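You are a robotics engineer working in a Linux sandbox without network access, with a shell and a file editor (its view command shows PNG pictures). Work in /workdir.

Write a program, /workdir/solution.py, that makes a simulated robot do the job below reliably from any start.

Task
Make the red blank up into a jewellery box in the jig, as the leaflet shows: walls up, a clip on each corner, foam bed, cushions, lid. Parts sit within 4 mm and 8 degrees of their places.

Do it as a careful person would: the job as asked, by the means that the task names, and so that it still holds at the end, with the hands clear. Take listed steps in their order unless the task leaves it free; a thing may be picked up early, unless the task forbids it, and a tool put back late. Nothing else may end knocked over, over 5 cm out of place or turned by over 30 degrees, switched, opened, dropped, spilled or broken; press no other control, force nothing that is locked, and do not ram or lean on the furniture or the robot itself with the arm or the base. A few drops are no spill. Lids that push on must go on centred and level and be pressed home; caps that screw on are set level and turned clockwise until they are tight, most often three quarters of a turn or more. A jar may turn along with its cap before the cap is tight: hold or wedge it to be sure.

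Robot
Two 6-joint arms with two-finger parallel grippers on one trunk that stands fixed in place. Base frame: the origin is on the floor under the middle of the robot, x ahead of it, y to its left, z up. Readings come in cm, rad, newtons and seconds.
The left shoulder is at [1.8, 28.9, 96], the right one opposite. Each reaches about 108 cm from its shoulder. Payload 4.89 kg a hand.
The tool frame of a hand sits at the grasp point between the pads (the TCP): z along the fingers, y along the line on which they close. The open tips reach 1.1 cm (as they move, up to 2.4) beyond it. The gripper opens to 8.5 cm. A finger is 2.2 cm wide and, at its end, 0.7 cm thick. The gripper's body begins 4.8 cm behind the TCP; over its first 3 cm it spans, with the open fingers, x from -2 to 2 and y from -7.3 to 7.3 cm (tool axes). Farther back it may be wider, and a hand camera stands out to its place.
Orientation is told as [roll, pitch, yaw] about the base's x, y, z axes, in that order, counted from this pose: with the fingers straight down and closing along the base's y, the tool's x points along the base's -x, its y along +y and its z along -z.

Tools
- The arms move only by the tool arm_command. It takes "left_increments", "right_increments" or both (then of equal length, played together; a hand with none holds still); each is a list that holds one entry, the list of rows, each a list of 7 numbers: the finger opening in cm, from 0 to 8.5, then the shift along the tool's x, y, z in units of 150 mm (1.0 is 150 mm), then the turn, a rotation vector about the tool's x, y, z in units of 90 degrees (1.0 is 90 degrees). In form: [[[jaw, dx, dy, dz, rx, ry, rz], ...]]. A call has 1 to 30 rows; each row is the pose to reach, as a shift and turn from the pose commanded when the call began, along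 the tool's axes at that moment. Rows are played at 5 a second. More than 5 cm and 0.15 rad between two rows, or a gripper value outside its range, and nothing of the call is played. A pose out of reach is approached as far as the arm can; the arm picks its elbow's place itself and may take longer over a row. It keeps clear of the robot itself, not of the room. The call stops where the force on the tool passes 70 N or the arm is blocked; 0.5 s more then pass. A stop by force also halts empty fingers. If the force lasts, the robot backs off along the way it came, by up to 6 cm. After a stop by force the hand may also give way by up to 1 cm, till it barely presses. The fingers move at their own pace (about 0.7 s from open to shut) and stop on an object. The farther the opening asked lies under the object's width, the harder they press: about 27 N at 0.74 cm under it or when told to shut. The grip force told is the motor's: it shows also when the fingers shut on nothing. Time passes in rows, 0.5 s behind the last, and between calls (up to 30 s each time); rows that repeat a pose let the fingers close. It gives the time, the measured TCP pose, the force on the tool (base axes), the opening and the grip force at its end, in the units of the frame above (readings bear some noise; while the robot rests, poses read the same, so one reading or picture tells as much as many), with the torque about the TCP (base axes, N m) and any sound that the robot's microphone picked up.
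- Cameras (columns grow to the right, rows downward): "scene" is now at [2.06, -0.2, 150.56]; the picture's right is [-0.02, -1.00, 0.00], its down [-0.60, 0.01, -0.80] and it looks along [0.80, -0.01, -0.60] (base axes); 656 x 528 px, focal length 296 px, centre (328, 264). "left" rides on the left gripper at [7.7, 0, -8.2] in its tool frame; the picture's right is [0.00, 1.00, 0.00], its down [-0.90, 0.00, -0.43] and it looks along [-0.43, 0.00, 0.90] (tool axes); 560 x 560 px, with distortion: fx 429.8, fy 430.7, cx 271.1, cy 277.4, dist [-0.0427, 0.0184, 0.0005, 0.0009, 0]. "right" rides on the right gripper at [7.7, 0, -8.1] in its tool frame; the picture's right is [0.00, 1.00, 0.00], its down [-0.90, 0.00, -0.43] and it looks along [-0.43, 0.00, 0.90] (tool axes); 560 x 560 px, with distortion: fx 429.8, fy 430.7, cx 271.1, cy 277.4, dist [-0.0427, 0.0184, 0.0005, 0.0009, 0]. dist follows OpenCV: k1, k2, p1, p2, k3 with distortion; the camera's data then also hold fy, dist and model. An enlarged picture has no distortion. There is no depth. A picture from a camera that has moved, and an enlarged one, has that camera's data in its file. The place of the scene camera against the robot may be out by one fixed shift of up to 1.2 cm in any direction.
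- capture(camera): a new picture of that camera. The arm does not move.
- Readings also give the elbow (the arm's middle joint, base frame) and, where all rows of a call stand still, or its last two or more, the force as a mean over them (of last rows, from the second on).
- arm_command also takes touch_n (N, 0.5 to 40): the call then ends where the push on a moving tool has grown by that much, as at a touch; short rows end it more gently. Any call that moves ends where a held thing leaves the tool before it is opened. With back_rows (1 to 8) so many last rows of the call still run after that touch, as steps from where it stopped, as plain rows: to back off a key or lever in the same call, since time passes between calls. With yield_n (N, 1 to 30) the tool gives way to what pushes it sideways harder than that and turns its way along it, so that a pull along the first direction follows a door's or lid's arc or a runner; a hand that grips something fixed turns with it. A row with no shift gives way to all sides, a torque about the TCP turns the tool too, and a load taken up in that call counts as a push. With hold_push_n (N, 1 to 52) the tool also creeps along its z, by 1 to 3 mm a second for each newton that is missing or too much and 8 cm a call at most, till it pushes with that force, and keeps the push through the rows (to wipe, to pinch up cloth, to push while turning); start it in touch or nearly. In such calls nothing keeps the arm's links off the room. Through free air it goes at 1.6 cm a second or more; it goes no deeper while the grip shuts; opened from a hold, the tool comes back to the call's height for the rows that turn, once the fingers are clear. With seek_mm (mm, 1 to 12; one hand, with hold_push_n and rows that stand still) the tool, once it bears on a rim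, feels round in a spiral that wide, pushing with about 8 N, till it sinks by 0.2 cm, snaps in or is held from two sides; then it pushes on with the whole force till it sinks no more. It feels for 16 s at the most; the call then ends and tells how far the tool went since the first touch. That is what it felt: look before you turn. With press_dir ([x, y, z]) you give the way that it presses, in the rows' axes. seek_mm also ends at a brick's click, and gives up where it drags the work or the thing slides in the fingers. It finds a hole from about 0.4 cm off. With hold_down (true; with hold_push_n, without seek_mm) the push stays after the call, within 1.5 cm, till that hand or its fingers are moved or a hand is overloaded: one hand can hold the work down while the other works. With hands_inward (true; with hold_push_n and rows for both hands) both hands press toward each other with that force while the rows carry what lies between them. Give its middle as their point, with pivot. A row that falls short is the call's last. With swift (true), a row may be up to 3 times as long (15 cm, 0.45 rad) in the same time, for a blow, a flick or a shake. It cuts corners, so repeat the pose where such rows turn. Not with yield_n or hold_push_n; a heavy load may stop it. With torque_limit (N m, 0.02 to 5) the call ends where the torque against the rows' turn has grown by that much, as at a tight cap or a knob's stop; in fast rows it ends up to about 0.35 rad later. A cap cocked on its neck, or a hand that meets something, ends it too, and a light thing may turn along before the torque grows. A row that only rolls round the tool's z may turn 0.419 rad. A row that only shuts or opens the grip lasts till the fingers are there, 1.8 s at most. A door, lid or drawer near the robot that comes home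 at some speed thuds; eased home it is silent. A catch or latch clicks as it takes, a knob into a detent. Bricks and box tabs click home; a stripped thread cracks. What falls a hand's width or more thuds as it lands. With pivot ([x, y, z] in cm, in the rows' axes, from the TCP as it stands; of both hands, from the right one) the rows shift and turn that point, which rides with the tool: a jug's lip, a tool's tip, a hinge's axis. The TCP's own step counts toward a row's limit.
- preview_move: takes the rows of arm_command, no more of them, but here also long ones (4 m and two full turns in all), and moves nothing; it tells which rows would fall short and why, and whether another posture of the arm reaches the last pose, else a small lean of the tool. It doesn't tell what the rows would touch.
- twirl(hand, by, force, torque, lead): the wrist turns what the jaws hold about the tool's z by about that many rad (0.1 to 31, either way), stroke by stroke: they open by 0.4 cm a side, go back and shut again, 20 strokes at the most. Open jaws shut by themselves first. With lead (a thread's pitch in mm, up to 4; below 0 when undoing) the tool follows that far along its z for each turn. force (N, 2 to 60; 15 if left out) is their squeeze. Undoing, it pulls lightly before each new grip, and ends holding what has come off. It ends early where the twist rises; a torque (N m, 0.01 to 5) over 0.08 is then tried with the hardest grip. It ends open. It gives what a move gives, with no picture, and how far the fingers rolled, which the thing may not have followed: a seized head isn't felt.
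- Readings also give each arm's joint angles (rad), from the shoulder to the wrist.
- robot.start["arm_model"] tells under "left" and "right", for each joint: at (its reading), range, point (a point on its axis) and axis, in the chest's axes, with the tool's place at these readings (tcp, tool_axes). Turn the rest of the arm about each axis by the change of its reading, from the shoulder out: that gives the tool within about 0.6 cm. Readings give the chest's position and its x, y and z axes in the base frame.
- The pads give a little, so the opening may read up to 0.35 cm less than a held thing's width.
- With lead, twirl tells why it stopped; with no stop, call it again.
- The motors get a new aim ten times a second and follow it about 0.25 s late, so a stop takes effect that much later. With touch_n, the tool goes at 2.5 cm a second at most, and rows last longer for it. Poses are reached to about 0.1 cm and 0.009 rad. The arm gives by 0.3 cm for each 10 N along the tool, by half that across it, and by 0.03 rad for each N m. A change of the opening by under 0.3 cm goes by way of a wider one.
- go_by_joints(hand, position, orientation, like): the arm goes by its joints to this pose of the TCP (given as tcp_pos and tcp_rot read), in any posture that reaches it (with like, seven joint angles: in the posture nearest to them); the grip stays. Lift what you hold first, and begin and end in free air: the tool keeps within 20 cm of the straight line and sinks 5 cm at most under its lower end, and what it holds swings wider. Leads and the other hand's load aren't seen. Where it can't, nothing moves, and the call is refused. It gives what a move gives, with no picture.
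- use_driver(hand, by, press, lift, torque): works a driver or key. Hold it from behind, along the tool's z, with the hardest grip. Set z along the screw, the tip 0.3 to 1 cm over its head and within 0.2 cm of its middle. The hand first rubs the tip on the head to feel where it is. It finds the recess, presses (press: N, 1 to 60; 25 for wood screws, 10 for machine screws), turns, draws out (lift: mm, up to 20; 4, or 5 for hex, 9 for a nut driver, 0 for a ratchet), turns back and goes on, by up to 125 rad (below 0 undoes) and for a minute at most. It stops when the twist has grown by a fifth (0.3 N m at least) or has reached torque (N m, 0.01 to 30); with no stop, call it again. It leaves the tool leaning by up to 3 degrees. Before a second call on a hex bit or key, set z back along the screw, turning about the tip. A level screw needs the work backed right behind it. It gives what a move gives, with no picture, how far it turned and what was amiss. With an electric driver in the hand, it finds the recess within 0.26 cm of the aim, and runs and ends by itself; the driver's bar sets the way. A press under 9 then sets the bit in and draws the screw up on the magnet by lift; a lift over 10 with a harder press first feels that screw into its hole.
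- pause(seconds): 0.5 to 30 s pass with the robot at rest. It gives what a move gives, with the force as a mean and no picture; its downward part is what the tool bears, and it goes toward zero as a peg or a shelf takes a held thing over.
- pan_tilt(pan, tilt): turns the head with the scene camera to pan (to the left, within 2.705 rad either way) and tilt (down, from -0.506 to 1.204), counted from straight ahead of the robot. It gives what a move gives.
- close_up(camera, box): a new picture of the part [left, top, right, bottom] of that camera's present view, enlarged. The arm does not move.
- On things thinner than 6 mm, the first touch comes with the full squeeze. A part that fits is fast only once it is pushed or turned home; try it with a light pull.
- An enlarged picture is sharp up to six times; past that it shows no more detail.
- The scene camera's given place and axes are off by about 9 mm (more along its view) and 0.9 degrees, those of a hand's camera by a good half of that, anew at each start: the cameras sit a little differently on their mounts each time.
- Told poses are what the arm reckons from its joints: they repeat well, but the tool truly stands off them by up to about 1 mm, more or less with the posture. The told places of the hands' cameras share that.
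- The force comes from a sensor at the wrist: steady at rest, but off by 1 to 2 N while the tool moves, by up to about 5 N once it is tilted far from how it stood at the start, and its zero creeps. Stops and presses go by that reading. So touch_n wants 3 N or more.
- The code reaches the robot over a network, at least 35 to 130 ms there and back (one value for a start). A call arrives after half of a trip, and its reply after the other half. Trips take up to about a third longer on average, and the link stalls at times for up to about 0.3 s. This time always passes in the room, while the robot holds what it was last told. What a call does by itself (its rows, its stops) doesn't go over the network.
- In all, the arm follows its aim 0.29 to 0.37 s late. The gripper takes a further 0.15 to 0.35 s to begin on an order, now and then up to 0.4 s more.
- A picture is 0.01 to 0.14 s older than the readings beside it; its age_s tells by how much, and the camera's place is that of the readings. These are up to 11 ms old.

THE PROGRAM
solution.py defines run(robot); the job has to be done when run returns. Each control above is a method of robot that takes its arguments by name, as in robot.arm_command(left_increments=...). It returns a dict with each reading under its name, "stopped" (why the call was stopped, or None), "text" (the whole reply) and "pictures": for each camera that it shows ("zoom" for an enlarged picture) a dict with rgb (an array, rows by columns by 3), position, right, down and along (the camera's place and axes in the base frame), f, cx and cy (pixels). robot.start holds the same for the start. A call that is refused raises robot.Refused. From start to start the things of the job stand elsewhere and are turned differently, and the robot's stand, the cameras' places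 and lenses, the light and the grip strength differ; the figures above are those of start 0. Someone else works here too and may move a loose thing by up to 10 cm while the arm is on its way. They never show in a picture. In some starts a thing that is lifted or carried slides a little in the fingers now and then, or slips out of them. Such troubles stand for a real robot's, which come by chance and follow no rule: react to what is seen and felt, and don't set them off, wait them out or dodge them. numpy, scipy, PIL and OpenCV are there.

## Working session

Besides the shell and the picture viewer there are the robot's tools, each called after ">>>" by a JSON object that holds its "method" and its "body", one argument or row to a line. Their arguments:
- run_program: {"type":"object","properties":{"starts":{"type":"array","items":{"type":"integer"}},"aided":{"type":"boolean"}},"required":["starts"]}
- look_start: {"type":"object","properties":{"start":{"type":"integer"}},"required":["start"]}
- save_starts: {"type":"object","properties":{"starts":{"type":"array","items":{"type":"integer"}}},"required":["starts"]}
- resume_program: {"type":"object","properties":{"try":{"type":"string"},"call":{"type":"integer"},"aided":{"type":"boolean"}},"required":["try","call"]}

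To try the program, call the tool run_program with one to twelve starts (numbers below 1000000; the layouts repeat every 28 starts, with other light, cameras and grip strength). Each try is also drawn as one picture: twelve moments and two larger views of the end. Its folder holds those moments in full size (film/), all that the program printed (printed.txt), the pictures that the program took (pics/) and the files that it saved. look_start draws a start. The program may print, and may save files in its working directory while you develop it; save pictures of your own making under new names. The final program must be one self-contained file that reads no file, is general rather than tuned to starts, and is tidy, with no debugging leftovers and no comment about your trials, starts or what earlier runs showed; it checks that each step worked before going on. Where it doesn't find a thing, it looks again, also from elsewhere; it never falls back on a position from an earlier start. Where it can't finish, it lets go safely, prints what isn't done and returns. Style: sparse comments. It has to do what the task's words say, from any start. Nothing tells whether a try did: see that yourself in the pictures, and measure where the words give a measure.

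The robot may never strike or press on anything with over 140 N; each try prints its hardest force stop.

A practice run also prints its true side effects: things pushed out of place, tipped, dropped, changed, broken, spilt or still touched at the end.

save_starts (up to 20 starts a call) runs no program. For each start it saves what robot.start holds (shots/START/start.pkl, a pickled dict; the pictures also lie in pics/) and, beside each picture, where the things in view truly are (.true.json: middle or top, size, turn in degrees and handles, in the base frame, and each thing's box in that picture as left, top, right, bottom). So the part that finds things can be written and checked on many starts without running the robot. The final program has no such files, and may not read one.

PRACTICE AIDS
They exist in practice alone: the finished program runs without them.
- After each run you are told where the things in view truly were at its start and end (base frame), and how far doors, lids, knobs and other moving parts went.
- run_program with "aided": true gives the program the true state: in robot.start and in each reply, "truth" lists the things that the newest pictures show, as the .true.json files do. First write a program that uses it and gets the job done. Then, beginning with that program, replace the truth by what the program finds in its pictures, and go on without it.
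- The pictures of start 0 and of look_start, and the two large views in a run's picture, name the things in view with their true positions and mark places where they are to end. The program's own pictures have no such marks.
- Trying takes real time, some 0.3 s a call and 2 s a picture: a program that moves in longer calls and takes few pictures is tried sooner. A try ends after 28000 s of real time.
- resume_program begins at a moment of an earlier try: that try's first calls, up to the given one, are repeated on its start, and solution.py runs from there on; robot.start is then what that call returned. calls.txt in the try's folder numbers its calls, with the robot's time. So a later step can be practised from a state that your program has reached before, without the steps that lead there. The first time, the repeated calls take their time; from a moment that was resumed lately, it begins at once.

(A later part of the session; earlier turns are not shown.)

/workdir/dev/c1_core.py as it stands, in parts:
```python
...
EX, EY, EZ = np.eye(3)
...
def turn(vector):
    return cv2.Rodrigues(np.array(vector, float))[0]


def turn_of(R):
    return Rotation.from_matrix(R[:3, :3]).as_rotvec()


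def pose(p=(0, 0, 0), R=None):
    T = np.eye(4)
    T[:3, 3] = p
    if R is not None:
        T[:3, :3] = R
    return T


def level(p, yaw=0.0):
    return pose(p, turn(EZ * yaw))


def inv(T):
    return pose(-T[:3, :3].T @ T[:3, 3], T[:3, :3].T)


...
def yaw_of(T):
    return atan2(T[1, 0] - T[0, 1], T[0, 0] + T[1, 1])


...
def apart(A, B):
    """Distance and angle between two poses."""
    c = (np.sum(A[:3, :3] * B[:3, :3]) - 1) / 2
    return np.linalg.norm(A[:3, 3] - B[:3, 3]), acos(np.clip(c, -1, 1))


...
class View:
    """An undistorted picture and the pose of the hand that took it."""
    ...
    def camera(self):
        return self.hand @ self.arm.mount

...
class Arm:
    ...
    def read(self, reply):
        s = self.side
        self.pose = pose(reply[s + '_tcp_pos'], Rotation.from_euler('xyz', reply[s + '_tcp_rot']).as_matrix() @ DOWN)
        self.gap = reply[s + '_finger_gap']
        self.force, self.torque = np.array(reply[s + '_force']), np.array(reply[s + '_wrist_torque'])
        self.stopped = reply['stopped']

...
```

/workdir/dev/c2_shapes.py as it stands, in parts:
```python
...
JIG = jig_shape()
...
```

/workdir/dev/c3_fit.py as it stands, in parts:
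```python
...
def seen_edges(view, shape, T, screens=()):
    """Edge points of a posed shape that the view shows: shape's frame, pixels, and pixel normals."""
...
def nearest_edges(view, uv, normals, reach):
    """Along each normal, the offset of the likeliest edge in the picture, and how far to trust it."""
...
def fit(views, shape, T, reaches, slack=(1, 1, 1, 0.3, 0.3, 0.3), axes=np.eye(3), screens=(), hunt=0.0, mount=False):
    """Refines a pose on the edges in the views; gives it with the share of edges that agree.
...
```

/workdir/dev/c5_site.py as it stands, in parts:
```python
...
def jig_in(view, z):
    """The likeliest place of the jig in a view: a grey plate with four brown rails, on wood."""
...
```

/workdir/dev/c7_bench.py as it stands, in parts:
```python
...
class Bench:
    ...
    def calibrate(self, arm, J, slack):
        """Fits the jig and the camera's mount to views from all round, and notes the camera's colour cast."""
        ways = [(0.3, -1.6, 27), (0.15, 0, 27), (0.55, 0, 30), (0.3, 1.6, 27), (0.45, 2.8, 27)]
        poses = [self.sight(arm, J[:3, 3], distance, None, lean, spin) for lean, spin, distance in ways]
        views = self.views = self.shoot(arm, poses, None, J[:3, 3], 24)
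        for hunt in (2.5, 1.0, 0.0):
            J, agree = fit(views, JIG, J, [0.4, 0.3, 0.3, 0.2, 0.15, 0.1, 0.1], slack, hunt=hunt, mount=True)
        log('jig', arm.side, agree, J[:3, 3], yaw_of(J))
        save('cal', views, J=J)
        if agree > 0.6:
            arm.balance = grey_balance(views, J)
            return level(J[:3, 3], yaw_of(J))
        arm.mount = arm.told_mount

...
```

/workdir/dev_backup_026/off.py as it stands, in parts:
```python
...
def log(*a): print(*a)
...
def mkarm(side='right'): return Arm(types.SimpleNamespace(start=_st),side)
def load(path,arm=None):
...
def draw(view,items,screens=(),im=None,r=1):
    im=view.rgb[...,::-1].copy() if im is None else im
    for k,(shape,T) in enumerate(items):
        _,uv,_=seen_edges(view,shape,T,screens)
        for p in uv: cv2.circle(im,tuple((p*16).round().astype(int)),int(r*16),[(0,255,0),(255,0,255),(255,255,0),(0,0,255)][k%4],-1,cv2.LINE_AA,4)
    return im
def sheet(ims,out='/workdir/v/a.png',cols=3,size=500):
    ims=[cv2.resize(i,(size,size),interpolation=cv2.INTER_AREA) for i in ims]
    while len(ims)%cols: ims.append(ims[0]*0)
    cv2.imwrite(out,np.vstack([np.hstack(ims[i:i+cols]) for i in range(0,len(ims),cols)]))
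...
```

View /workdir/runs/029_start321/film.png

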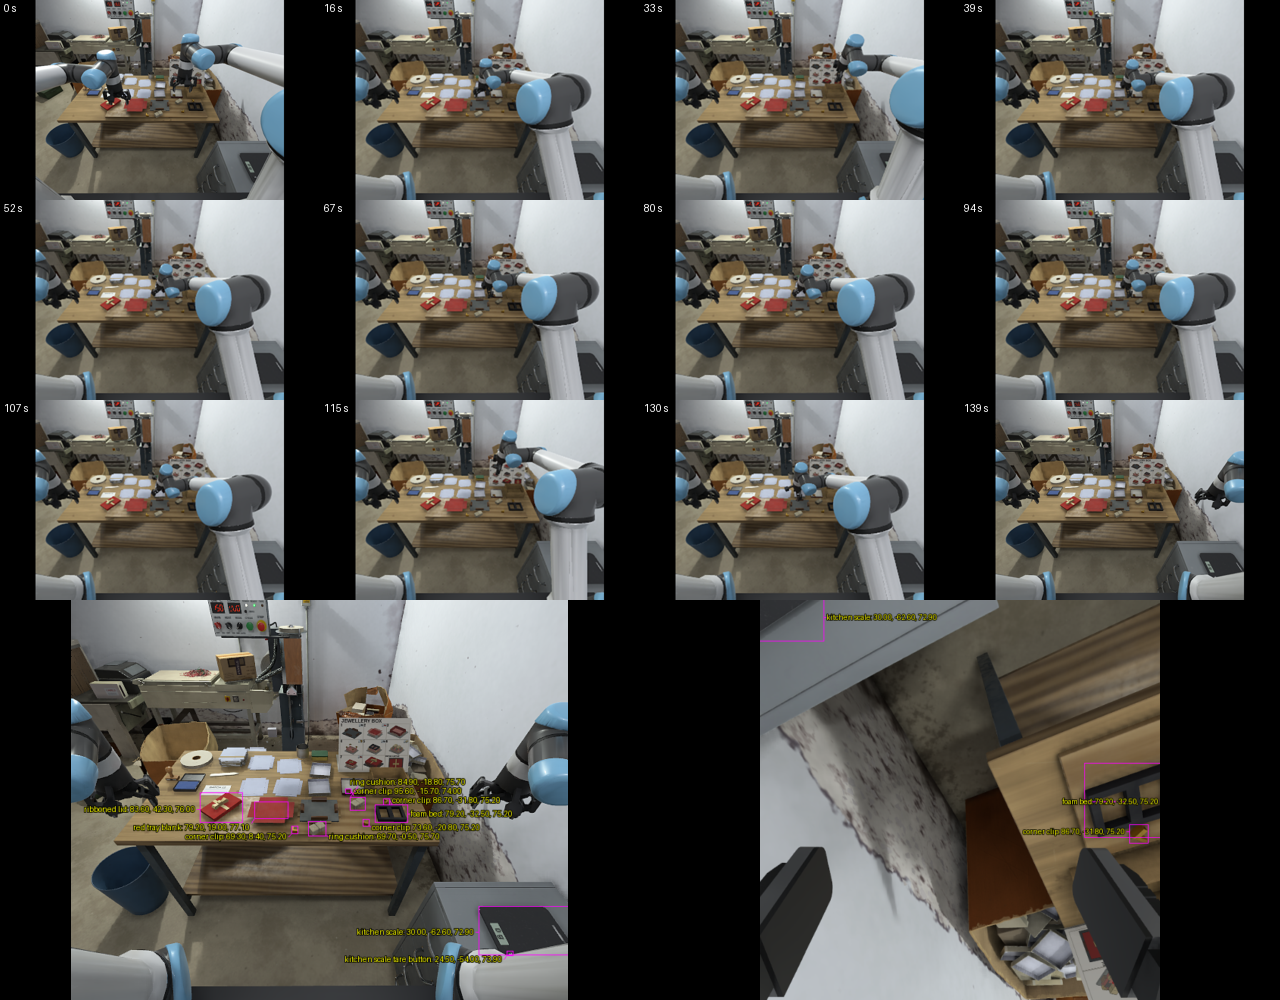

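```bash
cd /workdir; cat runs/029_start321/pics/006_zoom.json; echo; cat runs/029_start321/pics/000_right.json; echo; cat dev/off.py; cat dev/dbg.py | head -120; cat dev/t81.py
```

```text
{"position": [79.53, -14.2, 98.42], "right": [-0.8901, -0.3476, -0.2946], "down": [-0.4455, 0.7999, 0.4021], "along": [0.0959, 0.4892, -0.8669], "f": 619.0, "cx": 281.3, "cy": 281.5, "age_s": 0.105}
{"position": [52.61, -14.22, 115.02], "right": [-0.0016, 1.0, 0.0001], "down": [0.9027, 0.0014, 0.4304], "along": [0.4304, 0.0007, -0.9027], "f": 429.8, "cx": 271.1, "cy": 277.4, "fy": 430.7, "dist": [-0.0427, 0.0184, 0.0005, 0.0009, 0], "model": "radial", "age_s": 0.097}
import pickle,types,glob,sys,os,time,json
for _f in sorted(glob.glob('/workdir/dev/c[0-9]_*.py')): exec(compile(open(_f).read(),_f,'exec'))
np.set_printoptions(precision=3,suppress=True,linewidth=160)
def log(*a): print(*a)
def save(*a,**k): pass
_st=pickle.load(open('/workdir/shots/0/start.pkl','rb'))
def mkarm(side='right'): return Arm(types.SimpleNamespace(start=_st),side)
def load(path,arm=None):
    d=pickle.load(open(path,'rb')); vs=[]
    for v in d['views']:
        if arm is None or arm.side!=v['side']:
            arm=mkarm(v['side']); arm.mount=v['mount']; arm.told_mount=v['told']
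        arm.gap=v['gap']
        vs.append(View(dict(rgb=cv2.imdecode(v['png'],1),f=v['f'],cx=v['centre'][0],cy=v['centre'][1]),v['hand'],arm))
    d['views']=vs
    return d
def draw(view,items,screens=(),im=None,r=1):
    im=view.rgb[...,::-1].copy() if im is None else im
    for k,(shape,T) in enumerate(items):
        _,uv,_=seen_edges(view,shape,T,screens)
        for p in uv: cv2.circle(im,tuple((p*16).round().astype(int)),int(r*16),[(0,255,0),(255,0,255),(255,255,0),(0,0,255)][k%4],-1,cv2.LINE_AA,4)
    return im
def sheet(ims,out='/workdir/v/a.png',cols=3,size=500):
    ims=[cv2.resize(i,(size,size),interpolation=cv2.INTER_AREA) for i in ims]
    while len(ims)%cols: ims.append(ims[0]*0)
    cv2.imwrite(out,np.vstack([np.hstack(ims[i:i+cols]) for i in range(0,len(ims),cols)]))
def things(d,name):
    t=d['truth'] or []
    if isinstance(t,dict): t=t['things']
    return [x for x in t if x['name']==name]
def sharp(views,shape,Ts,screens=(),blur=1.0):
    s=[]
    for v,T in zip(views,Ts):
        _,uv,n=seen_edges(v,shape,T,screens)
        g=contrast(v,uv,n,0,blur)[:,0]; s.append(np.sqrt(g))
    return np.concatenate(s).mean()
def tune(views,make,p,Ts,steps=(0.08,0.04,0.02,0.01),reach=(0.08,0.05),slack=(1,1,1,.3,.3,.3),blur=1.0):
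    p=dict(p)
    for st in steps:
        sh=make(**p); Ts=[fit([v],sh,T,reach,slack)[0] for v,T in zip(views,Ts)]
        best=sharp(views,sh,Ts,blur=blur)
        for k in p:
            for sg in (1,-1):
                while True:
                    q=dict(p); q[k]=round(p[k]+sg*st,3)
                    try: s=sharp(views,make(**q),Ts,blur=blur)
                    except Exception: break
                    if s>best: best,p=s,q
                    else: break
        print(st,best,p)
    return p,Ts
def wb(run):
    d=load(glob.glob(run+'/*_cal.pkl')[0]); cs=[]
    for v in d['views']:
        uv=v.project(apply(d['jig'],block(np.linspace(-3,3,9),np.linspace(-4,4,9),(0,))))
        cs.append(np.median(sample(v.rgb,uv),axis=0))
    c=np.mean([c/c.mean() for c in cs],axis=0)
    return (1/c).astype(np.float32)
KINDS={k.name:k for k in (CLIP,CUSHION,BED,LID,BLANK)}
def layouts():
    out={}
    for f in sorted(glob.glob('/workdir/runs/0[2-9]*/*_survey.ckp'))[::-1]+sorted(glob.glob('/workdir/runs/0[2-9]*/*_walls.ckp'))+sorted(glob.glob('/workdir/runs/019*/*_walls.ckp')):
        out.setdefault(int(f.split('start')[1].split('/')[0])%28,f)
    return dict(sorted(out.items()))
def job_from(path):
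    d=pickle.load(open(path,'rb'))
    b=Job(types.SimpleNamespace(start=d['start'])); b.working=b.right; b.J=d['J']; b.front,b.end=d['edges']
    for a in (b.left,b.right): a.read(d['last']); a.__dict__.update(d['arms'][a.side])
    b.fixed=[(FIXTURE,b.J),(BEHIND,b.J)]; b.trays=[Tray(TRAYS[k],T) for k,T in d['trays']]
    for name,T,fitted in d['parts']:
        p=Part(KINDS[name],T); p.fitted=fitted; b.parts.append(p)
        if name=='blank' and fitted: p.shape=BOX
    return b

import pickle as _pk, time as _time, types as _types
_T0 = _time.time()
_LF = open('log.txt', 'w')
_LOG = {'n': 0, 'truth': {}}
def _fmt(x):
    if isinstance(x, (tuple, list)): return [_fmt(y) for y in x]
    if isinstance(x, (np.ndarray, float, np.floating)): return np.round(np.asarray(x, float), 3).tolist()
    return x
def log(*a):
    print('[%d %.0fs]' % (_LOG['n'], _time.time() - _T0), *[str(_fmt(x)).replace(',', '').replace("'", '') for x in a], file=_LF, flush=True)
def dump_view(v):
    return dict(png=cv2.imencode('.png', v.rgb)[1], f=v.f, centre=v.centre, hand=v.hand, gap=v.gap, side=v.arm.side, mount=v.arm.mount, told=v.arm.told_mount)
def save(name, views=(), **kw):
    _pk.dump(dict(views=[dump_view(v) for v in views], truth=_LOG['truth'], **kw), open('%04d_%s.pkl' % (_LOG['n'], name), 'wb'))
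class Spy:
    def __init__(s, robot):
        s.r = robot; s.start = robot.start; s.Refused = robot.Refused; _LOG['truth'] = robot.start.get('truth'); s.last = robot.start; s.verbose = False
    def __getattr__(s, name):
        fn = getattr(s.r, name)
        def call(**kw):
            r = fn(**kw); _LOG['n'] += 1
            if 'time_s' in r: s.last = r
            if r.get('pictures'): _LOG['truth'] = r.get('truth')
            extra = [l for l in r['text'].split('\n') if not l.startswith(('left', 'right', 'time', 'chest', 'head')) and 'times; it has' not in l]
            if name == 'arm_command':
                h = 'left' if 'left_increments' in kw else 'right'
                if s.verbose or [l for l in extra if not l.startswith('stop')] or r['stopped']:
                    log('  ', h, r[h + '_tcp_pos'], r[h + '_tcp_rot'], 'F', r[h + '_force'], 'gap', r[h + '_finger_gap'], r[h + '_finger_force'], (r['stopped'] or '')[:95], [l[:160] for l in extra if not l.startswith('stop')])
            elif extra: log('  ', name, extra)
            return r
        return call
def truth(name):
    t = _LOG['truth'] or []
    if isinstance(t, dict): t = t['things']
    return [x for x in t if x['name'] == name]
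NAMES = {'clip': 'corner clip', 'cushion': 'ring cushion', 'foam bed': 'foam bed', 'lid': 'ribboned lid', 'blank': 'red tray blank'}
def err(kind, T):
    ts = truth(NAMES[kind.name])
    if not ts: return 'no truth'
    t = min(ts, key=lambda t: np.linalg.norm(t['centre'] - T[:3, 3]))
    return 'ERR', np.round(T[:3, 3] - t['centre'], 2), t['tilt'], t['yaw']
def walls(arm=None):
    if arm is not None and _LOG['truth']: arm.look()
    return sorted((t['name'][15:-5], t['now']) for t in _LOG['truth'] or [] if 'red tray blank ' in t['name']), [(t['centre'], t['yaw'], t['tilt']) for t in truth('red tray blank')]
def checkpoint(b, name='state'):
    arms = {a.side: dict(mount=a.mount, balance=a.balance, aim=a.aim, jaw=a.jaw) for a in (b.left, b.right)}
    trays = [(TRAYS.index(t.shape), t.pose) for t in b.trays]
    parts = [(p.kind.name, p.pose, p.fitted) for p in b.parts]
    r = b.right.robot
    _pk.dump(dict(arms=arms, J=b.J, trays=trays, parts=parts, edges=(b.front, b.end), start=dict(r.start), last={k: v for k, v in r.last.items() if k != 'pictures'}, n=_LOG['n']),
             open('%04d_%s.ckp' % (_LOG['n'], name), 'wb'))
def restore(robot, path):
    d = _pk.load(open(path, 'rb')); robot.start = d['start']; robot.last = d['last']; _LOG['n'] = d['n']
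    b = Job(robot); b.working = b.right; b.J = d['J']; b.front, b.end = d['edges']
    for a in (b.left, b.right):
        a.read(d['last']); a.__dict__.update(d['arms'][a.side])
    b.fixed = [(FIXTURE, b.J), (BEHIND, b.J)]; b.trays = [Tray(TRAYS[k], T) for k, T in d['trays']]
    for name, T, fitted in d['parts']:
        p = Part({k.name: k for k in (CLIP, CUSHION, BED, LID, BLANK)}[name], T); p.fitted = fitted; b.parts.append(p)
        if name == 'blank' and fitted: p.shape = BOX
    return b
exec(open('off.py').read())
ims=[]
for a in sys.argv[2:]:
    f=glob.glob('/workdir/runs/%s/%s_*.pkl'%(sys.argv[1],a))[0]
    d=load(f)
    ims+=[v.rgb[...,::-1] for v in d['views']]
sheet(ims,size=420)
```

```bash
cd /workdir; python3 - <<'E'
import cv2,numpy as np
ims=[cv2.resize(cv2.imread(f'runs/029_start321/pics/{n:03d}_zoom.png'),(520,520)) for n in (4,6,9,11,14,16)]
cv2.imwrite('v/a.png',np.vstack([np.hstack(ims[:3]),np.hstack(ims[3:])]))
E
```

```text
(no output)
```

View /workdir/v/a.png

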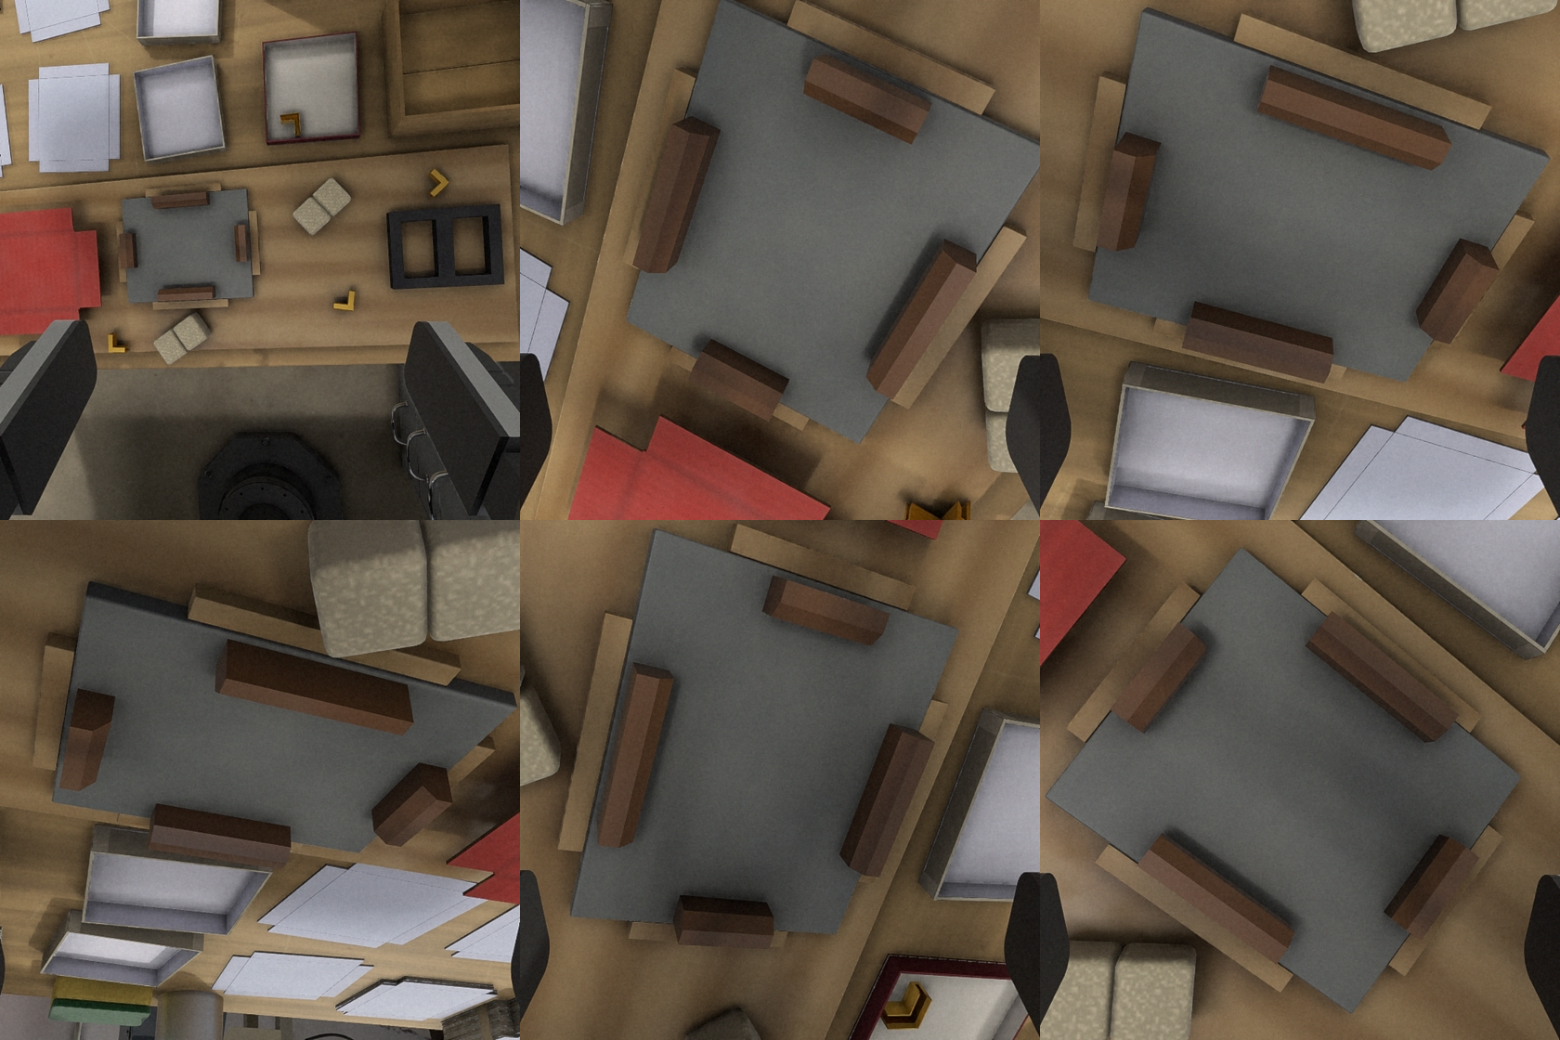

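```bash
cd /workdir/dev; cat >> off.py <<'E'
def pic_view(run,n,arm,gap=8.5):
    j=json.load(open(f'/workdir/runs/{run}/pics/{n:03d}_zoom.json'))
    C=pose(j['position'],Rotation.from_matrix(np.column_stack([j['right'],j['down'],j['along']])).as_matrix())
    arm.gap=gap
    return View(dict(rgb=cv2.imread(f'/workdir/runs/{run}/pics/{n:03d}_zoom.png')[...,::-1],f=j['f'],cx=j['cx'],cy=j['cy']),C@inv(arm.told_mount),arm)
def pic_numbers(run):
    return sorted(int(os.path.basename(f).split('_')[0]) for f in glob.glob(f'/workdir/runs/{run}/pics/*_zoom.png'))
E
cat > t91.py <<'E'
exec(open('off.py').read())
for run in sorted(os.listdir('/workdir/runs')):
    if not run.startswith('029'): continue
    ns=pic_numbers(run)
    for k in range(5 if '321' in run else 1):
        arm=mkarm()
        v=pic_view(run,ns[6*k],arm); m,J=jig_in(v,75.0)
        vs=[pic_view(run,n,arm) for n in ns[6*k+1:6*k+6]]
        ag=[]
        for hunt in (2.5,1.0,0.0):
            J,agree=fit(vs,JIG,J,[0.4,0.3,0.3,0.2,0.15,0.1,0.1],(3,3,3,0.001,0.001,0.2),hunt=hunt,mount=True); ag.append(agree)
        W=[];M=[]
        for v in vs:
            p,uv,n=seen_edges(v,JIG,J); sc=v.f/np.linalg.norm(J[:3,3]-v.camera[:3,3])
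            o,w=nearest_edges(v,uv,n,max(int(0.1*sc),3)); W.append(w); M.append(abs(o)<1.5)
        W=np.concatenate(W);M=np.concatenate(M)
        print(run,round(m,2),np.round(ag,3),J[:3,3],round(yaw_of(J),4),'w',W.mean().round(3),'ok share',((W*M).sum()/W.sum()).round(3),'bright',np.mean([v.rgb.mean() for v in vs]).round())
E
python3 t91.py; for r in 024 026; do grep -h "jig right" /workdir/runs/${r}_*/log.txt | awk '{printf "%s ",$5}'; echo; grep -h "jig left" /workdir/runs/${r}_*/log.txt | awk '{printf "%s ",$5}'; echo; done
```

```text
029_start308 0.93 [0.895 0.895 0.895] [ 86.155 -11.67   75.09 ] -0.0027 w 0.966 ok share 0.925 bright 74.0
029_start309 0.92 [0.931 0.934 0.933] [ 86.287 -21.693  75.248] 0.0008 w 0.977 ok share 0.954 bright 105.0
029_start312 0.93 [0.908 0.908 0.909] [81.268 -1.329 75.033] -0.0038 w 0.981 ok share 0.926 bright 107.0
029_start316 0.94 [0.898 0.897 0.899] [ 86.203 -11.603  75.137] 0.0022 w 0.974 ok share 0.922 bright 93.0
029_start318 0.94 [0.393 0.864 0.87 ] [86.389 -6.372 75.151] -0.0023 w 0.961 ok share 0.905 bright 103.0
029_start319 0.95 [0.898 0.899 0.898] [ 80.977 -16.28   75.082] 0.0083 w 0.97 ok share 0.926 bright 97.0
029_start320 0.94 [0.916 0.906 0.906] [86.015 -6.475 75.175] 0.0006 w 0.972 ok share 0.932 bright 91.0
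029_start321 0.93 [0.409 0.42  0.428] [81.077 -1.547 75.594] 0.0108 w 0.65 ok share 0.664 bright 85.0
029_start321 0.71 [0.327 0.423 0.415] [81.057 -1.554 75.535] 0.0146 w 0.652 ok share 0.635 bright 85.0
029_start321 0.94 [0.415 0.419 0.418] [81.139 -1.461 75.237] 0.0032 w 0.643 ok share 0.654 bright 85.0
029_start321 0.91 [0.302 0.411 0.416] [81.085 -1.53  75.442] 0.0188 w 0.648 ok share 0.644 bright 86.0
029_start321 0.88 [0.425 0.433 0.431] [81.113 -1.506 75.458] 0.0191 w 0.646 ok share 0.664 bright 84.0
029_start327 0.94 [0.899 0.897 0.896] [ 76.093 -11.444  75.01 ] -0.0024 w 0.973 ok share 0.922 bright 87.0
029_start329 0.92 [0.871 0.869 0.867] [ 86.152 -21.536  75.124] -0.0005 w 0.961 ok share 0.902 bright 77.0
029_start332 0.95 [0.87  0.87  0.873] [81.123 -1.569 75.1  ] -0.0011 w 0.967 ok share 0.903 bright 85.0
029_start335 0.95 [0.915 0.917 0.916] [ 86.274 -16.759  75.136] 0.002 w 0.976 ok share 0.938 bright 96.0
0.918 0.851 0.946 0.911 0.908 0.938 0.863 0.913 0.896 0.899 0.921 0.866 
0.912 0.919 0.918 0.875 0.91 0.889 0.901 0.891 0.849 0.893 0.899 0.895 
0.905 0.923 0.875 0.889 0.912 0.845 0.883 0.889 0.914 0.923 0.898 0.885 
0.882 0.904 0.877 0.902 0.914 0.922 0.911 0.925 0.888 0.861 0.87 0.871 
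```

```bash
cd /workdir/dev; cat > t92.py <<'E'
exec(open('off.py').read())
run='029_start321'; ns=pic_numbers(run)
arm=mkarm()
v=pic_view(run,ns[0],arm); m,J0=jig_in(v,75.0); print(J0[:3,3],yaw_of(J0))
vs=[pic_view(run,n,arm) for n in ns[1:6]]
ims=[draw(v,[(JIG,J0)]) for v in vs]
J=J0
for hunt in (2.5,1.0,0.0):
    J,agree=fit(vs,JIG,J,[0.4,0.3,0.3,0.2,0.15,0.1,0.1],(3,3,3,0.001,0.001,0.2),hunt=hunt,mount=True)
    D=inv(arm.told_mount)@arm.mount; print(agree,J[:3,3],D[:3,3],np.degrees(turn_of(D)))
ims+=[draw(v,[(JIG,J)]) for v in vs]
sheet(ims,cols=5,size=390)
for v in vs:
    T,a=fit([v],JIG,J,[0.6,0.4,0.3,0.2,0.1,0.1],(3,3,3,0.1,0.1,0.2),hunt=2.5); print(a,T[:3,3],np.degrees(turn_of(T)))
E
python3 t92.py
```

```text
[82.049 -0.9   75.   ] 0.0
0.40896007 [81.085 -1.642 75.64 ] [ 0.12   0.561 -0.916] [-1.652  0.317 -0.822]
0.42034292 [81.082 -1.541 75.591] [ 0.2    0.294 -0.702] [-2.16   0.243 -1.165]
0.42777088 [81.077 -1.547 75.594] [ 0.191  0.317 -0.706] [-2.098  0.262 -1.049]
0.47080576 [81.053 -1.58  75.56 ] [0.594 1.03  1.528]
0.42427814 [80.839 -1.428 76.044] [-1.901  2.973  0.05 ]
0.43797636 [80.941 -1.549 75.622] [-0.112  1.017  0.441]
0.5551443 [81.076 -1.38  75.567] [-1.946 -0.707  0.279]
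0.42212746 [81.147 -1.494 75.479] [-0.862  1.422  0.679]
```

View /workdir/v/a.png

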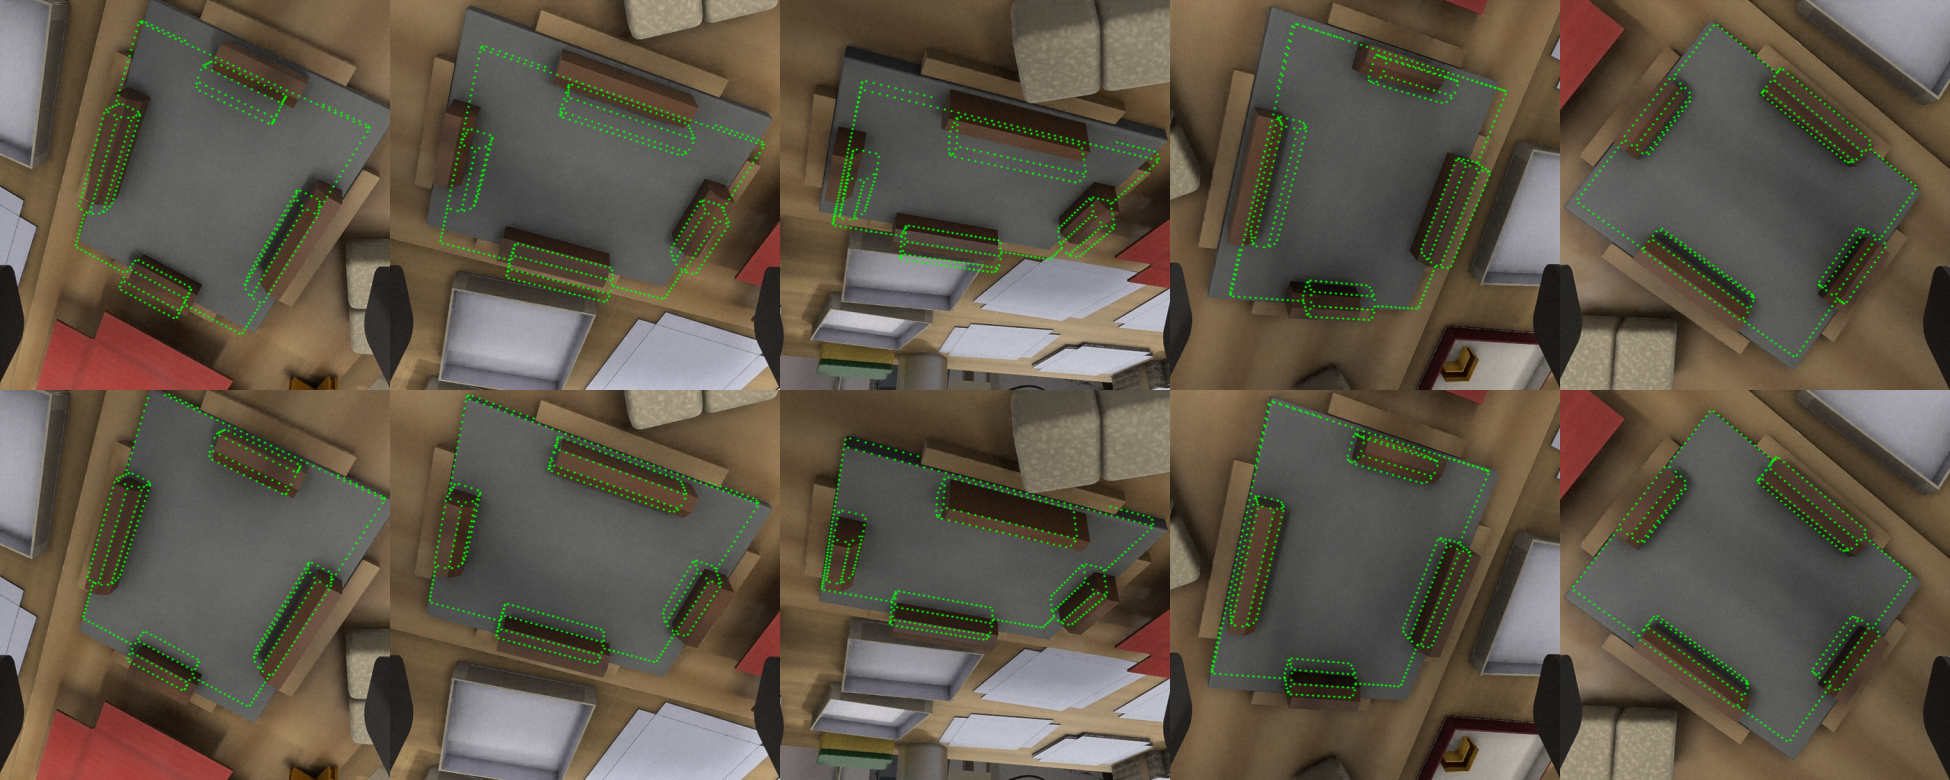

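```bash
cd /workdir/dev; cat > t92.py <<'E'
exec(open('off.py').read())
run='029_start321'; ns=pic_numbers(run)
for k in range(5):
  for d in (0,0.6,1.2,1.8,2.4,3.0):
    arm=mkarm()
    v=pic_view(run,ns[6*k],arm); m,J0=jig_in(v,75.0)
    vs=[pic_view(run,n,arm) for n in ns[6*k+1:6*k+6]]
    J=J0; arm.mount=arm.told_mount@pose(EZ*d); t=time.time()
    for hunt in (2.5,1.0,0.0):
        J,agree=fit(vs,JIG,J,[0.4,0.3,0.3,0.2,0.15,0.1,0.1],(3,3,3,0.001,0.001,0.2),hunt=hunt,mount=True)
    D=inv(arm.told_mount)@arm.mount; print(k,d,round(float(agree),3),J[:3,3],D[:3,3],np.degrees(turn_of(D)),round(time.time()-t,1))
E
python3 t92.py; grep -h "felt" /workdir/runs/02[0-8]_*/log.txt | awk '{print $NF}' | tr -d ']' | sort -g | tr '\n' ' '
```

```text
0 0 0.428 [81.077 -1.547 75.594] [ 0.191  0.317 -0.706] [-2.098  0.262 -1.049] 1.7
0 0.6 0.427 [81.205 -1.439 75.147] [ 0.238 -0.136  0.27 ] [-2.362 -0.091 -0.675] 1.4
0 1.2 0.907 [81.259 -1.367 75.066] [0.013 0.596 1.149] [ 0.048  0.163 -0.014] 1.5
0 1.8 0.907 [81.259 -1.367 75.066] [0.013 0.595 1.149] [ 0.047  0.163 -0.014] 1.4
0 2.4 0.908 [81.259 -1.367 75.067] [0.013 0.596 1.149] [ 0.048  0.162 -0.012] 1.3
0 3.0 0.907 [81.259 -1.367 75.067] [0.013 0.595 1.149] [ 0.047  0.163 -0.014] 1.2
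1 0 0.415 [81.057 -1.554 75.535] [ 0.278  0.366 -0.643] [-1.971  0.106 -1.258] 1.6
1 0.6 0.451 [81.05  -1.589 75.554] [ 0.361  0.901 -0.368] [-0.454 -0.247 -0.146] 1.5
1 1.2 0.915 [81.233 -1.378 75.122] [0.029 0.596 1.095] [ 0.006  0.148 -0.004] 1.4
1 1.8 0.915 [81.233 -1.378 75.122] [0.029 0.596 1.095] [ 0.007  0.148 -0.005] 1.8
1 2.4 0.915 [81.233 -1.378 75.123] [0.029 0.596 1.095] [ 0.006  0.148 -0.004] 1.6
1 3.0 0.916 [81.233 -1.379 75.122] [0.027 0.602 1.096] [ 0.02   0.152 -0.018] 1.6
2 0 0.418 [81.139 -1.461 75.237] [ 0.376  0.148 -0.361] [-2.192 -0.117 -0.709] 1.7
2 0.6 0.917 [81.249 -1.369 75.059] [0.008 0.592 1.152] [ 0.008  0.185 -0.036] 1.7
2 1.2 0.92 [81.25  -1.369 75.055] [0.008 0.586 1.156] [-0.003  0.184 -0.036] 1.8
2 1.8 0.918 [81.249 -1.369 75.058] [0.007 0.586 1.153] [-0.004  0.187 -0.041] 1.9
2 2.4 0.918 [81.249 -1.369 75.058] [0.007 0.586 1.153] [-0.004  0.187 -0.041] 1.9
2 3.0 0.372 [81.406 -1.322 74.464] [ 0.267 -0.488  3.09 ] [-0.906 -0.715  1.256] 1.9
3 0 0.416 [81.085 -1.53  75.442] [ 0.145  0.259 -0.567] [-2.104  0.385 -1.348] 1.2
3 0.6 0.416 [81.163 -1.483 75.157] [ 0.133  0.163 -0.268] [-2.095  0.38  -1.217] 1.2
3 1.2 0.924 [81.235 -1.386 75.143] [0.003 0.544 1.075] [-0.122  0.207 -0.234] 1.3
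3 1.8 0.924 [81.235 -1.386 75.142] [0.004 0.544 1.075] [-0.122  0.207 -0.234] 1.3
3 2.4 0.924 [81.235 -1.386 75.142] [0.003 0.544 1.075] [-0.122  0.207 -0.234] 1.4
3 3.0 0.925 [81.235 -1.386 75.142] [0.004 0.542 1.075] [-0.126  0.206 -0.231] 1.6
4 0 0.431 [81.113 -1.506 75.458] [ 0.074  0.142 -0.566] [-2.355  0.515 -1.342] 1.1
4 0.6 0.914 [81.228 -1.395 75.157] [0.048 0.568 1.051] [-0.099  0.094 -0.009] 1.1
4 1.2 0.913 [81.228 -1.395 75.158] [0.049 0.567 1.05 ] [-0.102  0.091  0.004] 1.2
4 1.8 0.914 [81.228 -1.395 75.158] [0.049 0.567 1.05 ] [-0.102  0.091  0.004] 1.1
4 2.4 0.913 [81.228 -1.395 75.158] [0.049 0.567 1.05 ] [-0.102  0.091  0.004] 1.1
4 3.0 0.915 [81.228 -1.395 75.157] [0.049 0.569 1.052] [-0.096  0.092 -0.008] 1.1
-1.303 -1.295 -1.165 -1.117 -1.021 -0.863 -0.795 -0.764 -0.746 -0.722 -0.71 -0.639 -0.633 -0.573 -0.496 -0.462 -0.417 -0.308 -0.213 -0.208 -0.127 -0.051 -0.008 0.017 0.048 0.05 0.08 0.109 0.122 0.131 0.155 0.263 0.267 0.491 0.586 0.592 0.613 0.627 0.798 0.826 0.987 1.046 
```

```bash
cd /workdir/dev; python3 - <<'E'
def sub(f,a,b):
    s=open(f).read(); assert s.count(a)==1,(f,a,s.count(a)); open(f,'w').write(s.replace(a,b))
sub('c7_bench.py',"""        for hunt in (2.5, 1.0, 0.0):
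            J, agree = fit(views, JIG, J, [0.4, 0.3, 0.3, 0.2, 0.15, 0.1, 0.1], slack, hunt=hunt, mount=True)
        log('jig', arm.side, agree, J[:3, 3], yaw_of(J))
""","""        fits = []
        # The hunt only shifts the outline; its size depends on where the camera sits along its view.
        for ahead in (0, 0.8, -0.8, 1.6, -1.6, 2.4, -2.4):
            T, arm.mount = J, arm.told_mount @ pose(EZ * ahead)
            for hunt in (2.5, 1.0, 0.0):
                T, agree = fit(views, JIG, T, [0.4, 0.3, 0.3, 0.2, 0.15, 0.1, 0.1], slack, hunt=hunt, mount=True)
            fits.append((agree, T, arm.mount))
        agree, J, arm.mount = max(fits, key=lambda f: f[0])
        log('jig', arm.side, agree, J[:3, 3], yaw_of(J), [f[0] for f in fits])
""")
E
cat > t93.py <<'E'
import os
os.environ['OMP_NUM_THREADS']='1'; os.environ['OPENBLAS_NUM_THREADS']='1'
exec(open('off.py').read())
cv2.setNumThreads(1)
from multiprocessing import Pool
def one(f):
    rng=np.random.default_rng(abs(hash(f))%2**31)
    d=load(f); vs=d['views']; arm=vs[0].arm; true=arm.mount.copy(); Jt=d['J']; out=[]
    for rep in range(2):
        e=rng.normal(size=6)*(0.55,0.55,1.1,0.012,0.012,0.012)
        arm.told_mount=true@inv(pose(e[:3],turn(e[3:])))
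        if arm.side=='right':
            J0=level((*(Jt[:2,3]+rng.normal(size=2)*0.8),75.0),yaw_of(Jt)+rng.normal()*0.025); slack=(3,3,3,0.001,0.001,0.2)
        else: J0=level(Jt[:3,3],yaw_of(Jt)); slack=(0.15,0.15,0.02,0.001,0.001,0.01)
        fits=[]
        for ahead in (0,0.8,-0.8,1.6,-1.6,2.4,-2.4):
            T,arm.mount=J0,arm.told_mount@pose(EZ*ahead)
            for hunt in (2.5,1.0,0.0):
                T,agree=fit(vs,JIG,T,[0.4,0.3,0.3,0.2,0.15,0.1,0.1],slack,hunt=hunt,mount=True)
            fits.append((agree,T,arm.mount))
        a,T,m=max(fits,key=lambda f:f[0])
        out.append((f.split('/')[-2],arm.side,np.round(e[:3],1),''.join('#' if x[0]>0.75 else '+' if x[0]>0.6 else '.' for x in fits),round(float(a),2),np.round(apart(m,true),3)))
    return out
fs=sorted(glob.glob('/workdir/runs/02[46]_*/*_cal.pkl'))
with Pool(os.cpu_count()) as p:
    for o in p.imap(one,fs):
        for x in o: print(*x,flush=True)
E
nproc; time python3 t93.py
```

```text
2
024_start121 right [-0.8 -1.4 -1.9] ..#.#.# 0.92 [0.029 0.003]
024_start121 right [ 0.2 -0.3  1.1] ####.#. 0.92 [0.036 0.002]
024_start121 left [ 0.  -0.4  0.3] ####... 0.91 [0.012 0.001]
024_start121 left [-0.5  0.5  0.1] ####... 0.91 [0.009 0.   ]
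024_start126 right [-1.1 -0.3 -0.8] #.#.#.# 0.85 [0.006 0.001]
024_start126 right [-0.5  0.5  0.4] ####... 0.86 [0.122 0.003]
024_start126 left [ 1.4 -0.   0.2] ####... 0.92 [0.013 0.001]
024_start126 left [-0.6  0.  -2.7] ..#.#.# 0.92 [0.021 0.001]
024_start127 right [ 0.5 -0.4  0.7] ####... 0.95 [0.009 0.001]
024_start127 right [-0.4 -0.6 -0.4] #.#.#.# 0.95 [0.003 0.   ]
024_start127 left [-0.5  0.2 -0.9] #.#.#.. 0.92 [0.009 0.   ]
024_start127 left [ 0.2  0.  -1.1] #.###.# 0.92 [0.003 0.   ]
024_start130 right [-0.4 -0.3  0.1] ###.#.# 0.91 [0.032 0.003]
024_start130 right [ 0.3 -0.3  1.3] ##.#.#. 0.91 [0.004 0.   ]
024_start130 left [ 0.4 -0.3 -0.7] #+#.#.# 0.88 [0.044 0.004]
024_start130 left [ 0.  -0.2 -0.8] #.#.#.# 0.88 [0.039 0.003]
024_start132 right [ 0.2 -0.3 -1.3] ..#.#.# 0.91 [0.006 0.   ]
024_start132 right [-0.7  0.2  0.8] ###.#.. 0.91 [0.027 0.002]
024_start132 left [-0.4 -0.4  0.4] #####.. 0.91 [0.005 0.001]
024_start132 left [-0.3  0.4  2.1] .#.#.#. 0.92 [0.008 0.001]
024_start137 right [ 1.1 -0.  -0.4] ###.... 0.94 [0.03  0.002]
024_start137 right [ 0.3 -0.4 -0.5] ###.#.. 0.94 [0.01 0.  ]
024_start137 left [ 0.7 -1.1 -0.1] ###.... 0.89 [0.03  0.003]
024_start137 left [ 0.6 -0.4  0.2] ####... 0.89 [0.009 0.001]
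024_start151 right [-0.4 -0.4  1.1] ####.#. 0.86 [0.032 0.002]
024_start151 right [-0.6 -0.5 -0.4] ###.#.# 0.86 [0.011 0.001]
024_start151 left [-0.1  0.  -0. ] #####.. 0.9 [0.018 0.001]
024_start151 left [-0.  -0.1  1.7] .#.#.#. 0.9 [0.021 0.001]
024_start152 right [0.2 0.4 0.2] ####.#. 0.91 [0.012 0.001]
024_start152 right [ 0.2 -0.1 -0.1] ###.#.# 0.92 [0.009 0.001]
024_start152 left [-0.3  0.2 -1.9] ..#.#.# 0.9 [0.044 0.001]
024_start152 left [-0.3 -0.3  0.6] ####.#. 0.89 [0.05  0.004]
024_start153 right [-0.7 -1.  -0.3] #####.. 0.9 [0.074 0.002]
024_start153 right [ 1.1  0.  -0.2] ###.#.# 0.9 [0.006 0.   ]
024_start153 left [ 0.5 -0.4 -0.2] ###.#.# 0.85 [0.02  0.001]
024_start153 left [ 0.5  0.3 -0.2] ####... 0.85 [0.04  0.002]
024_start159 right [ 0.1 -0.3 -1.1] #.#.#.# 0.9 [0.024 0.001]
024_start159 right [ 0.3  0.2 -1. ] #.#.#.# 0.9 [0.008 0.002]
024_start159 left [-0.2 -1.   0.6] ####... 0.89 [0.051 0.004]
024_start159 left [0.1 0.  1.7] .#.#.#. 0.89 [0.033 0.003]
024_start161 right [ 0.4 -0.5  0.3] ######. 0.92 [0.037 0.002]
024_start161 right [-0.1 -0.4  1.5] ##.#.#. 0.92 [0.017 0.   ]
024_start161 left [-0.2  0.3 -0.7] ###.#.. 0.9 [0.018 0.002]
024_start161 left [0.5 0.4 0.9] ##.#... 0.9 [0.008 0.001]
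024_start187 right [-0.6 -0.3 -1.1] #.#.#.# 0.86 [0.072 0.005]
024_start187 right [-0.1 -0.4 -2.5] ....#.# 0.87 [0.02  0.001]
024_start187 left [ 0.2  0.8 -0.6] ###.... 0.9 [0.057 0.005]
024_start187 left [-0.4  0.2 -0.8] #.#.#.. 0.9 [0.056 0.005]
026_start196 right [ 0.6 -0.4  0.4] ####... 0.91 [0.036 0.002]
026_start196 right [0.4 0.2 0.8] ####... 0.91 [0.01  0.001]
026_start196 left [-0.8  1.1 -1.1] ###.#.# 0.89 [0.015 0.   ]
026_start196 left [ 1.  -0.9  0.6] ####... 0.88 [0.008 0.001]
026_start200 right [-0.5  0.9 -0.3] ####... 0.92 [0.029 0.002]
026_start200 right [-0.  -0.  -1.2] ..#.#.# 0.92 [0.02  0.001]
026_start200 left [-0.5 -0.3 -0.1] ###.... 0.9 [0.012 0.   ]
026_start200 left [-0.7  0.   0.8] ##.#.#. 0.91 [0.018 0.002]
026_start201 right [ 0.4 -1.3  1.8] .#.#.#. 0.88 [0.028 0.002]
026_start201 right [ 0.5  0.2 -2.2] ....#.# 0.88 [0.016 0.001]
026_start201 left [ 0.2 -0.   0.8] ##.#... 0.88 [0.015 0.001]
026_start201 left [-0.1  0.2  0.1] ####... 0.88 [0.007 0.   ]
026_start202 right [-0.3 -0.   0.5] #####.# 0.89 [0.029 0.003]
026_start202 right [ 0.3 -0.5  1.6] ####.#. 0.89 [0.036 0.002]
026_start202 left [0.1 0.6 0. ] ####... 0.9 [0.007 0.001]
026_start202 left [ 0.4 -0.1 -0.1] ###.... 0.9 [0.015 0.001]
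026_start204 right [ 0.7  1.  -0.2] ###.#.# 0.91 [0.014 0.001]
026_start204 right [ 0.3 -1.4 -1.6] ..#.#.# 0.91 [0.012 0.001]
026_start204 left [-0.1 -0.2  2.3] ...#.#. 0.92 [0.029 0.002]
026_start204 left [ 1.  -0.6  0.8] ##.#.#. 0.92 [0.019 0.001]
026_start206 right [ 0.7 -0.   0.7] #####.. 0.85 [0.035 0.002]
026_start206 right [-0.3  1.2 -0.5] ####.#. 0.85 [0.036 0.003]
026_start206 left [ 0.6 -0.4  0.5] ####... 0.92 [0.024 0.002]
026_start206 left [-0.5 -0.1 -0.9] #.#.#.. 0.92 [0.012 0.001]
026_start215 right [ 0.3 -0.3  2. ] .#.#.#. 0.89 [0.177 0.001]
026_start215 right [-0.1 -0.9 -0.5] #.#.#.# 0.89 [0.154 0.002]
026_start215 left [ 0.8  0.5 -0.3] ###.... 0.91 [0.071 0.006]
026_start215 left [-1.5  0.7  1.2] ##.#.#. 0.91 [0.037 0.005]
026_start218 right [-0.6 -0.3  0.6] ##.#.#. 0.89 [0.015 0.001]
026_start218 right [0.5 0.8 0.5] ####... 0.89 [0.008 0.   ]
026_start218 left [-0.9  0.5  0.3] ####.#. 0.93 [0.016 0.001]
026_start218 left [0.  0.9 0.9] ##.#.#. 0.93 [0.013 0.001]
026_start219 right [ 0.9 -0.6 -0.8] ..#.#.# 0.92 [0.012 0.001]
026_start219 right [-0.1 -0.5 -1. ] #.#.#.# 0.91 [0.106 0.003]
026_start219 left [-1.  -0.4  1.1] ##.#.#. 0.89 [0.026 0.001]
026_start219 left [-0.4 -0.2  0. ] #####.. 0.89 [0.014 0.   ]
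026_start220 right [-0.6  0.9 -0.9] #.#.#.# 0.92 [0.02  0.002]
026_start220 right [-0.4 -0.1  0.6] #####.. 0.93 [0.012 0.001]
026_start220 left [ 0.4 -0.4  0.5] ####... 0.86 [0.006 0.   ]
026_start220 left [-0.4 -0.4 -0.2] ####... 0.86 [0.046 0.004]
026_start223 right [-0.8  0.5  1.4] ##.###. 0.9 [0.01 0.  ]
026_start223 right [-0.5 -0.  -1.1] #.#.#.# 0.9 [0.017 0.001]
026_start223 left [ 0.5 -0.2  1.5] .#.#.#. 0.87 [0.014 0.001]
026_start223 left [-0.5 -0.2 -1.6] #.#.#.# 0.87 [0.013 0.   ]
026_start243 right [ 0.   0.3 -2.7] ....#.# 0.89 [0.045 0.003]
026_start243 right [-0.5 -0.4  0.3] ####.#. 0.89 [0.024 0.002]
026_start243 left [-0.9  0.4  1.2] ##.#.#. 0.87 [0.015 0.   ]
026_start243 left [ 0.  -0.8  0.6] ####... 0.87 [0.01 0.  ]
real	7m37.749s
user	14m27.042s
sys	0m21.576s
```

```bash
cd /workdir; python3 - <<'E'
import cv2,numpy as np,glob,json,os
run='runs/029_start316'
t={int(l.split()[0]):float(l.split()[1]) for l in open(run+'/calls.txt')}
fs=sorted(glob.glob(run+'/pics/*_zoom.png'),key=lambda f:int(os.path.basename(f).split('_')[0]))
print(len(fs))
ims=[]
for f in fs:
    n=int(os.path.basename(f).split('_')[0]); im=cv2.resize(cv2.imread(f),(110,110),interpolation=cv2.INTER_AREA)
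    cv2.putText(im,str(n),(2,12),0,0.42,(0,255,255),1); ims.append(im)
while len(ims)%18: ims.append(ims[0]*0)
cv2.imwrite('v/a.png',np.vstack([np.hstack(ims[i:i+18]) for i in range(0,len(ims),18)]))
E
```

```text
415
```

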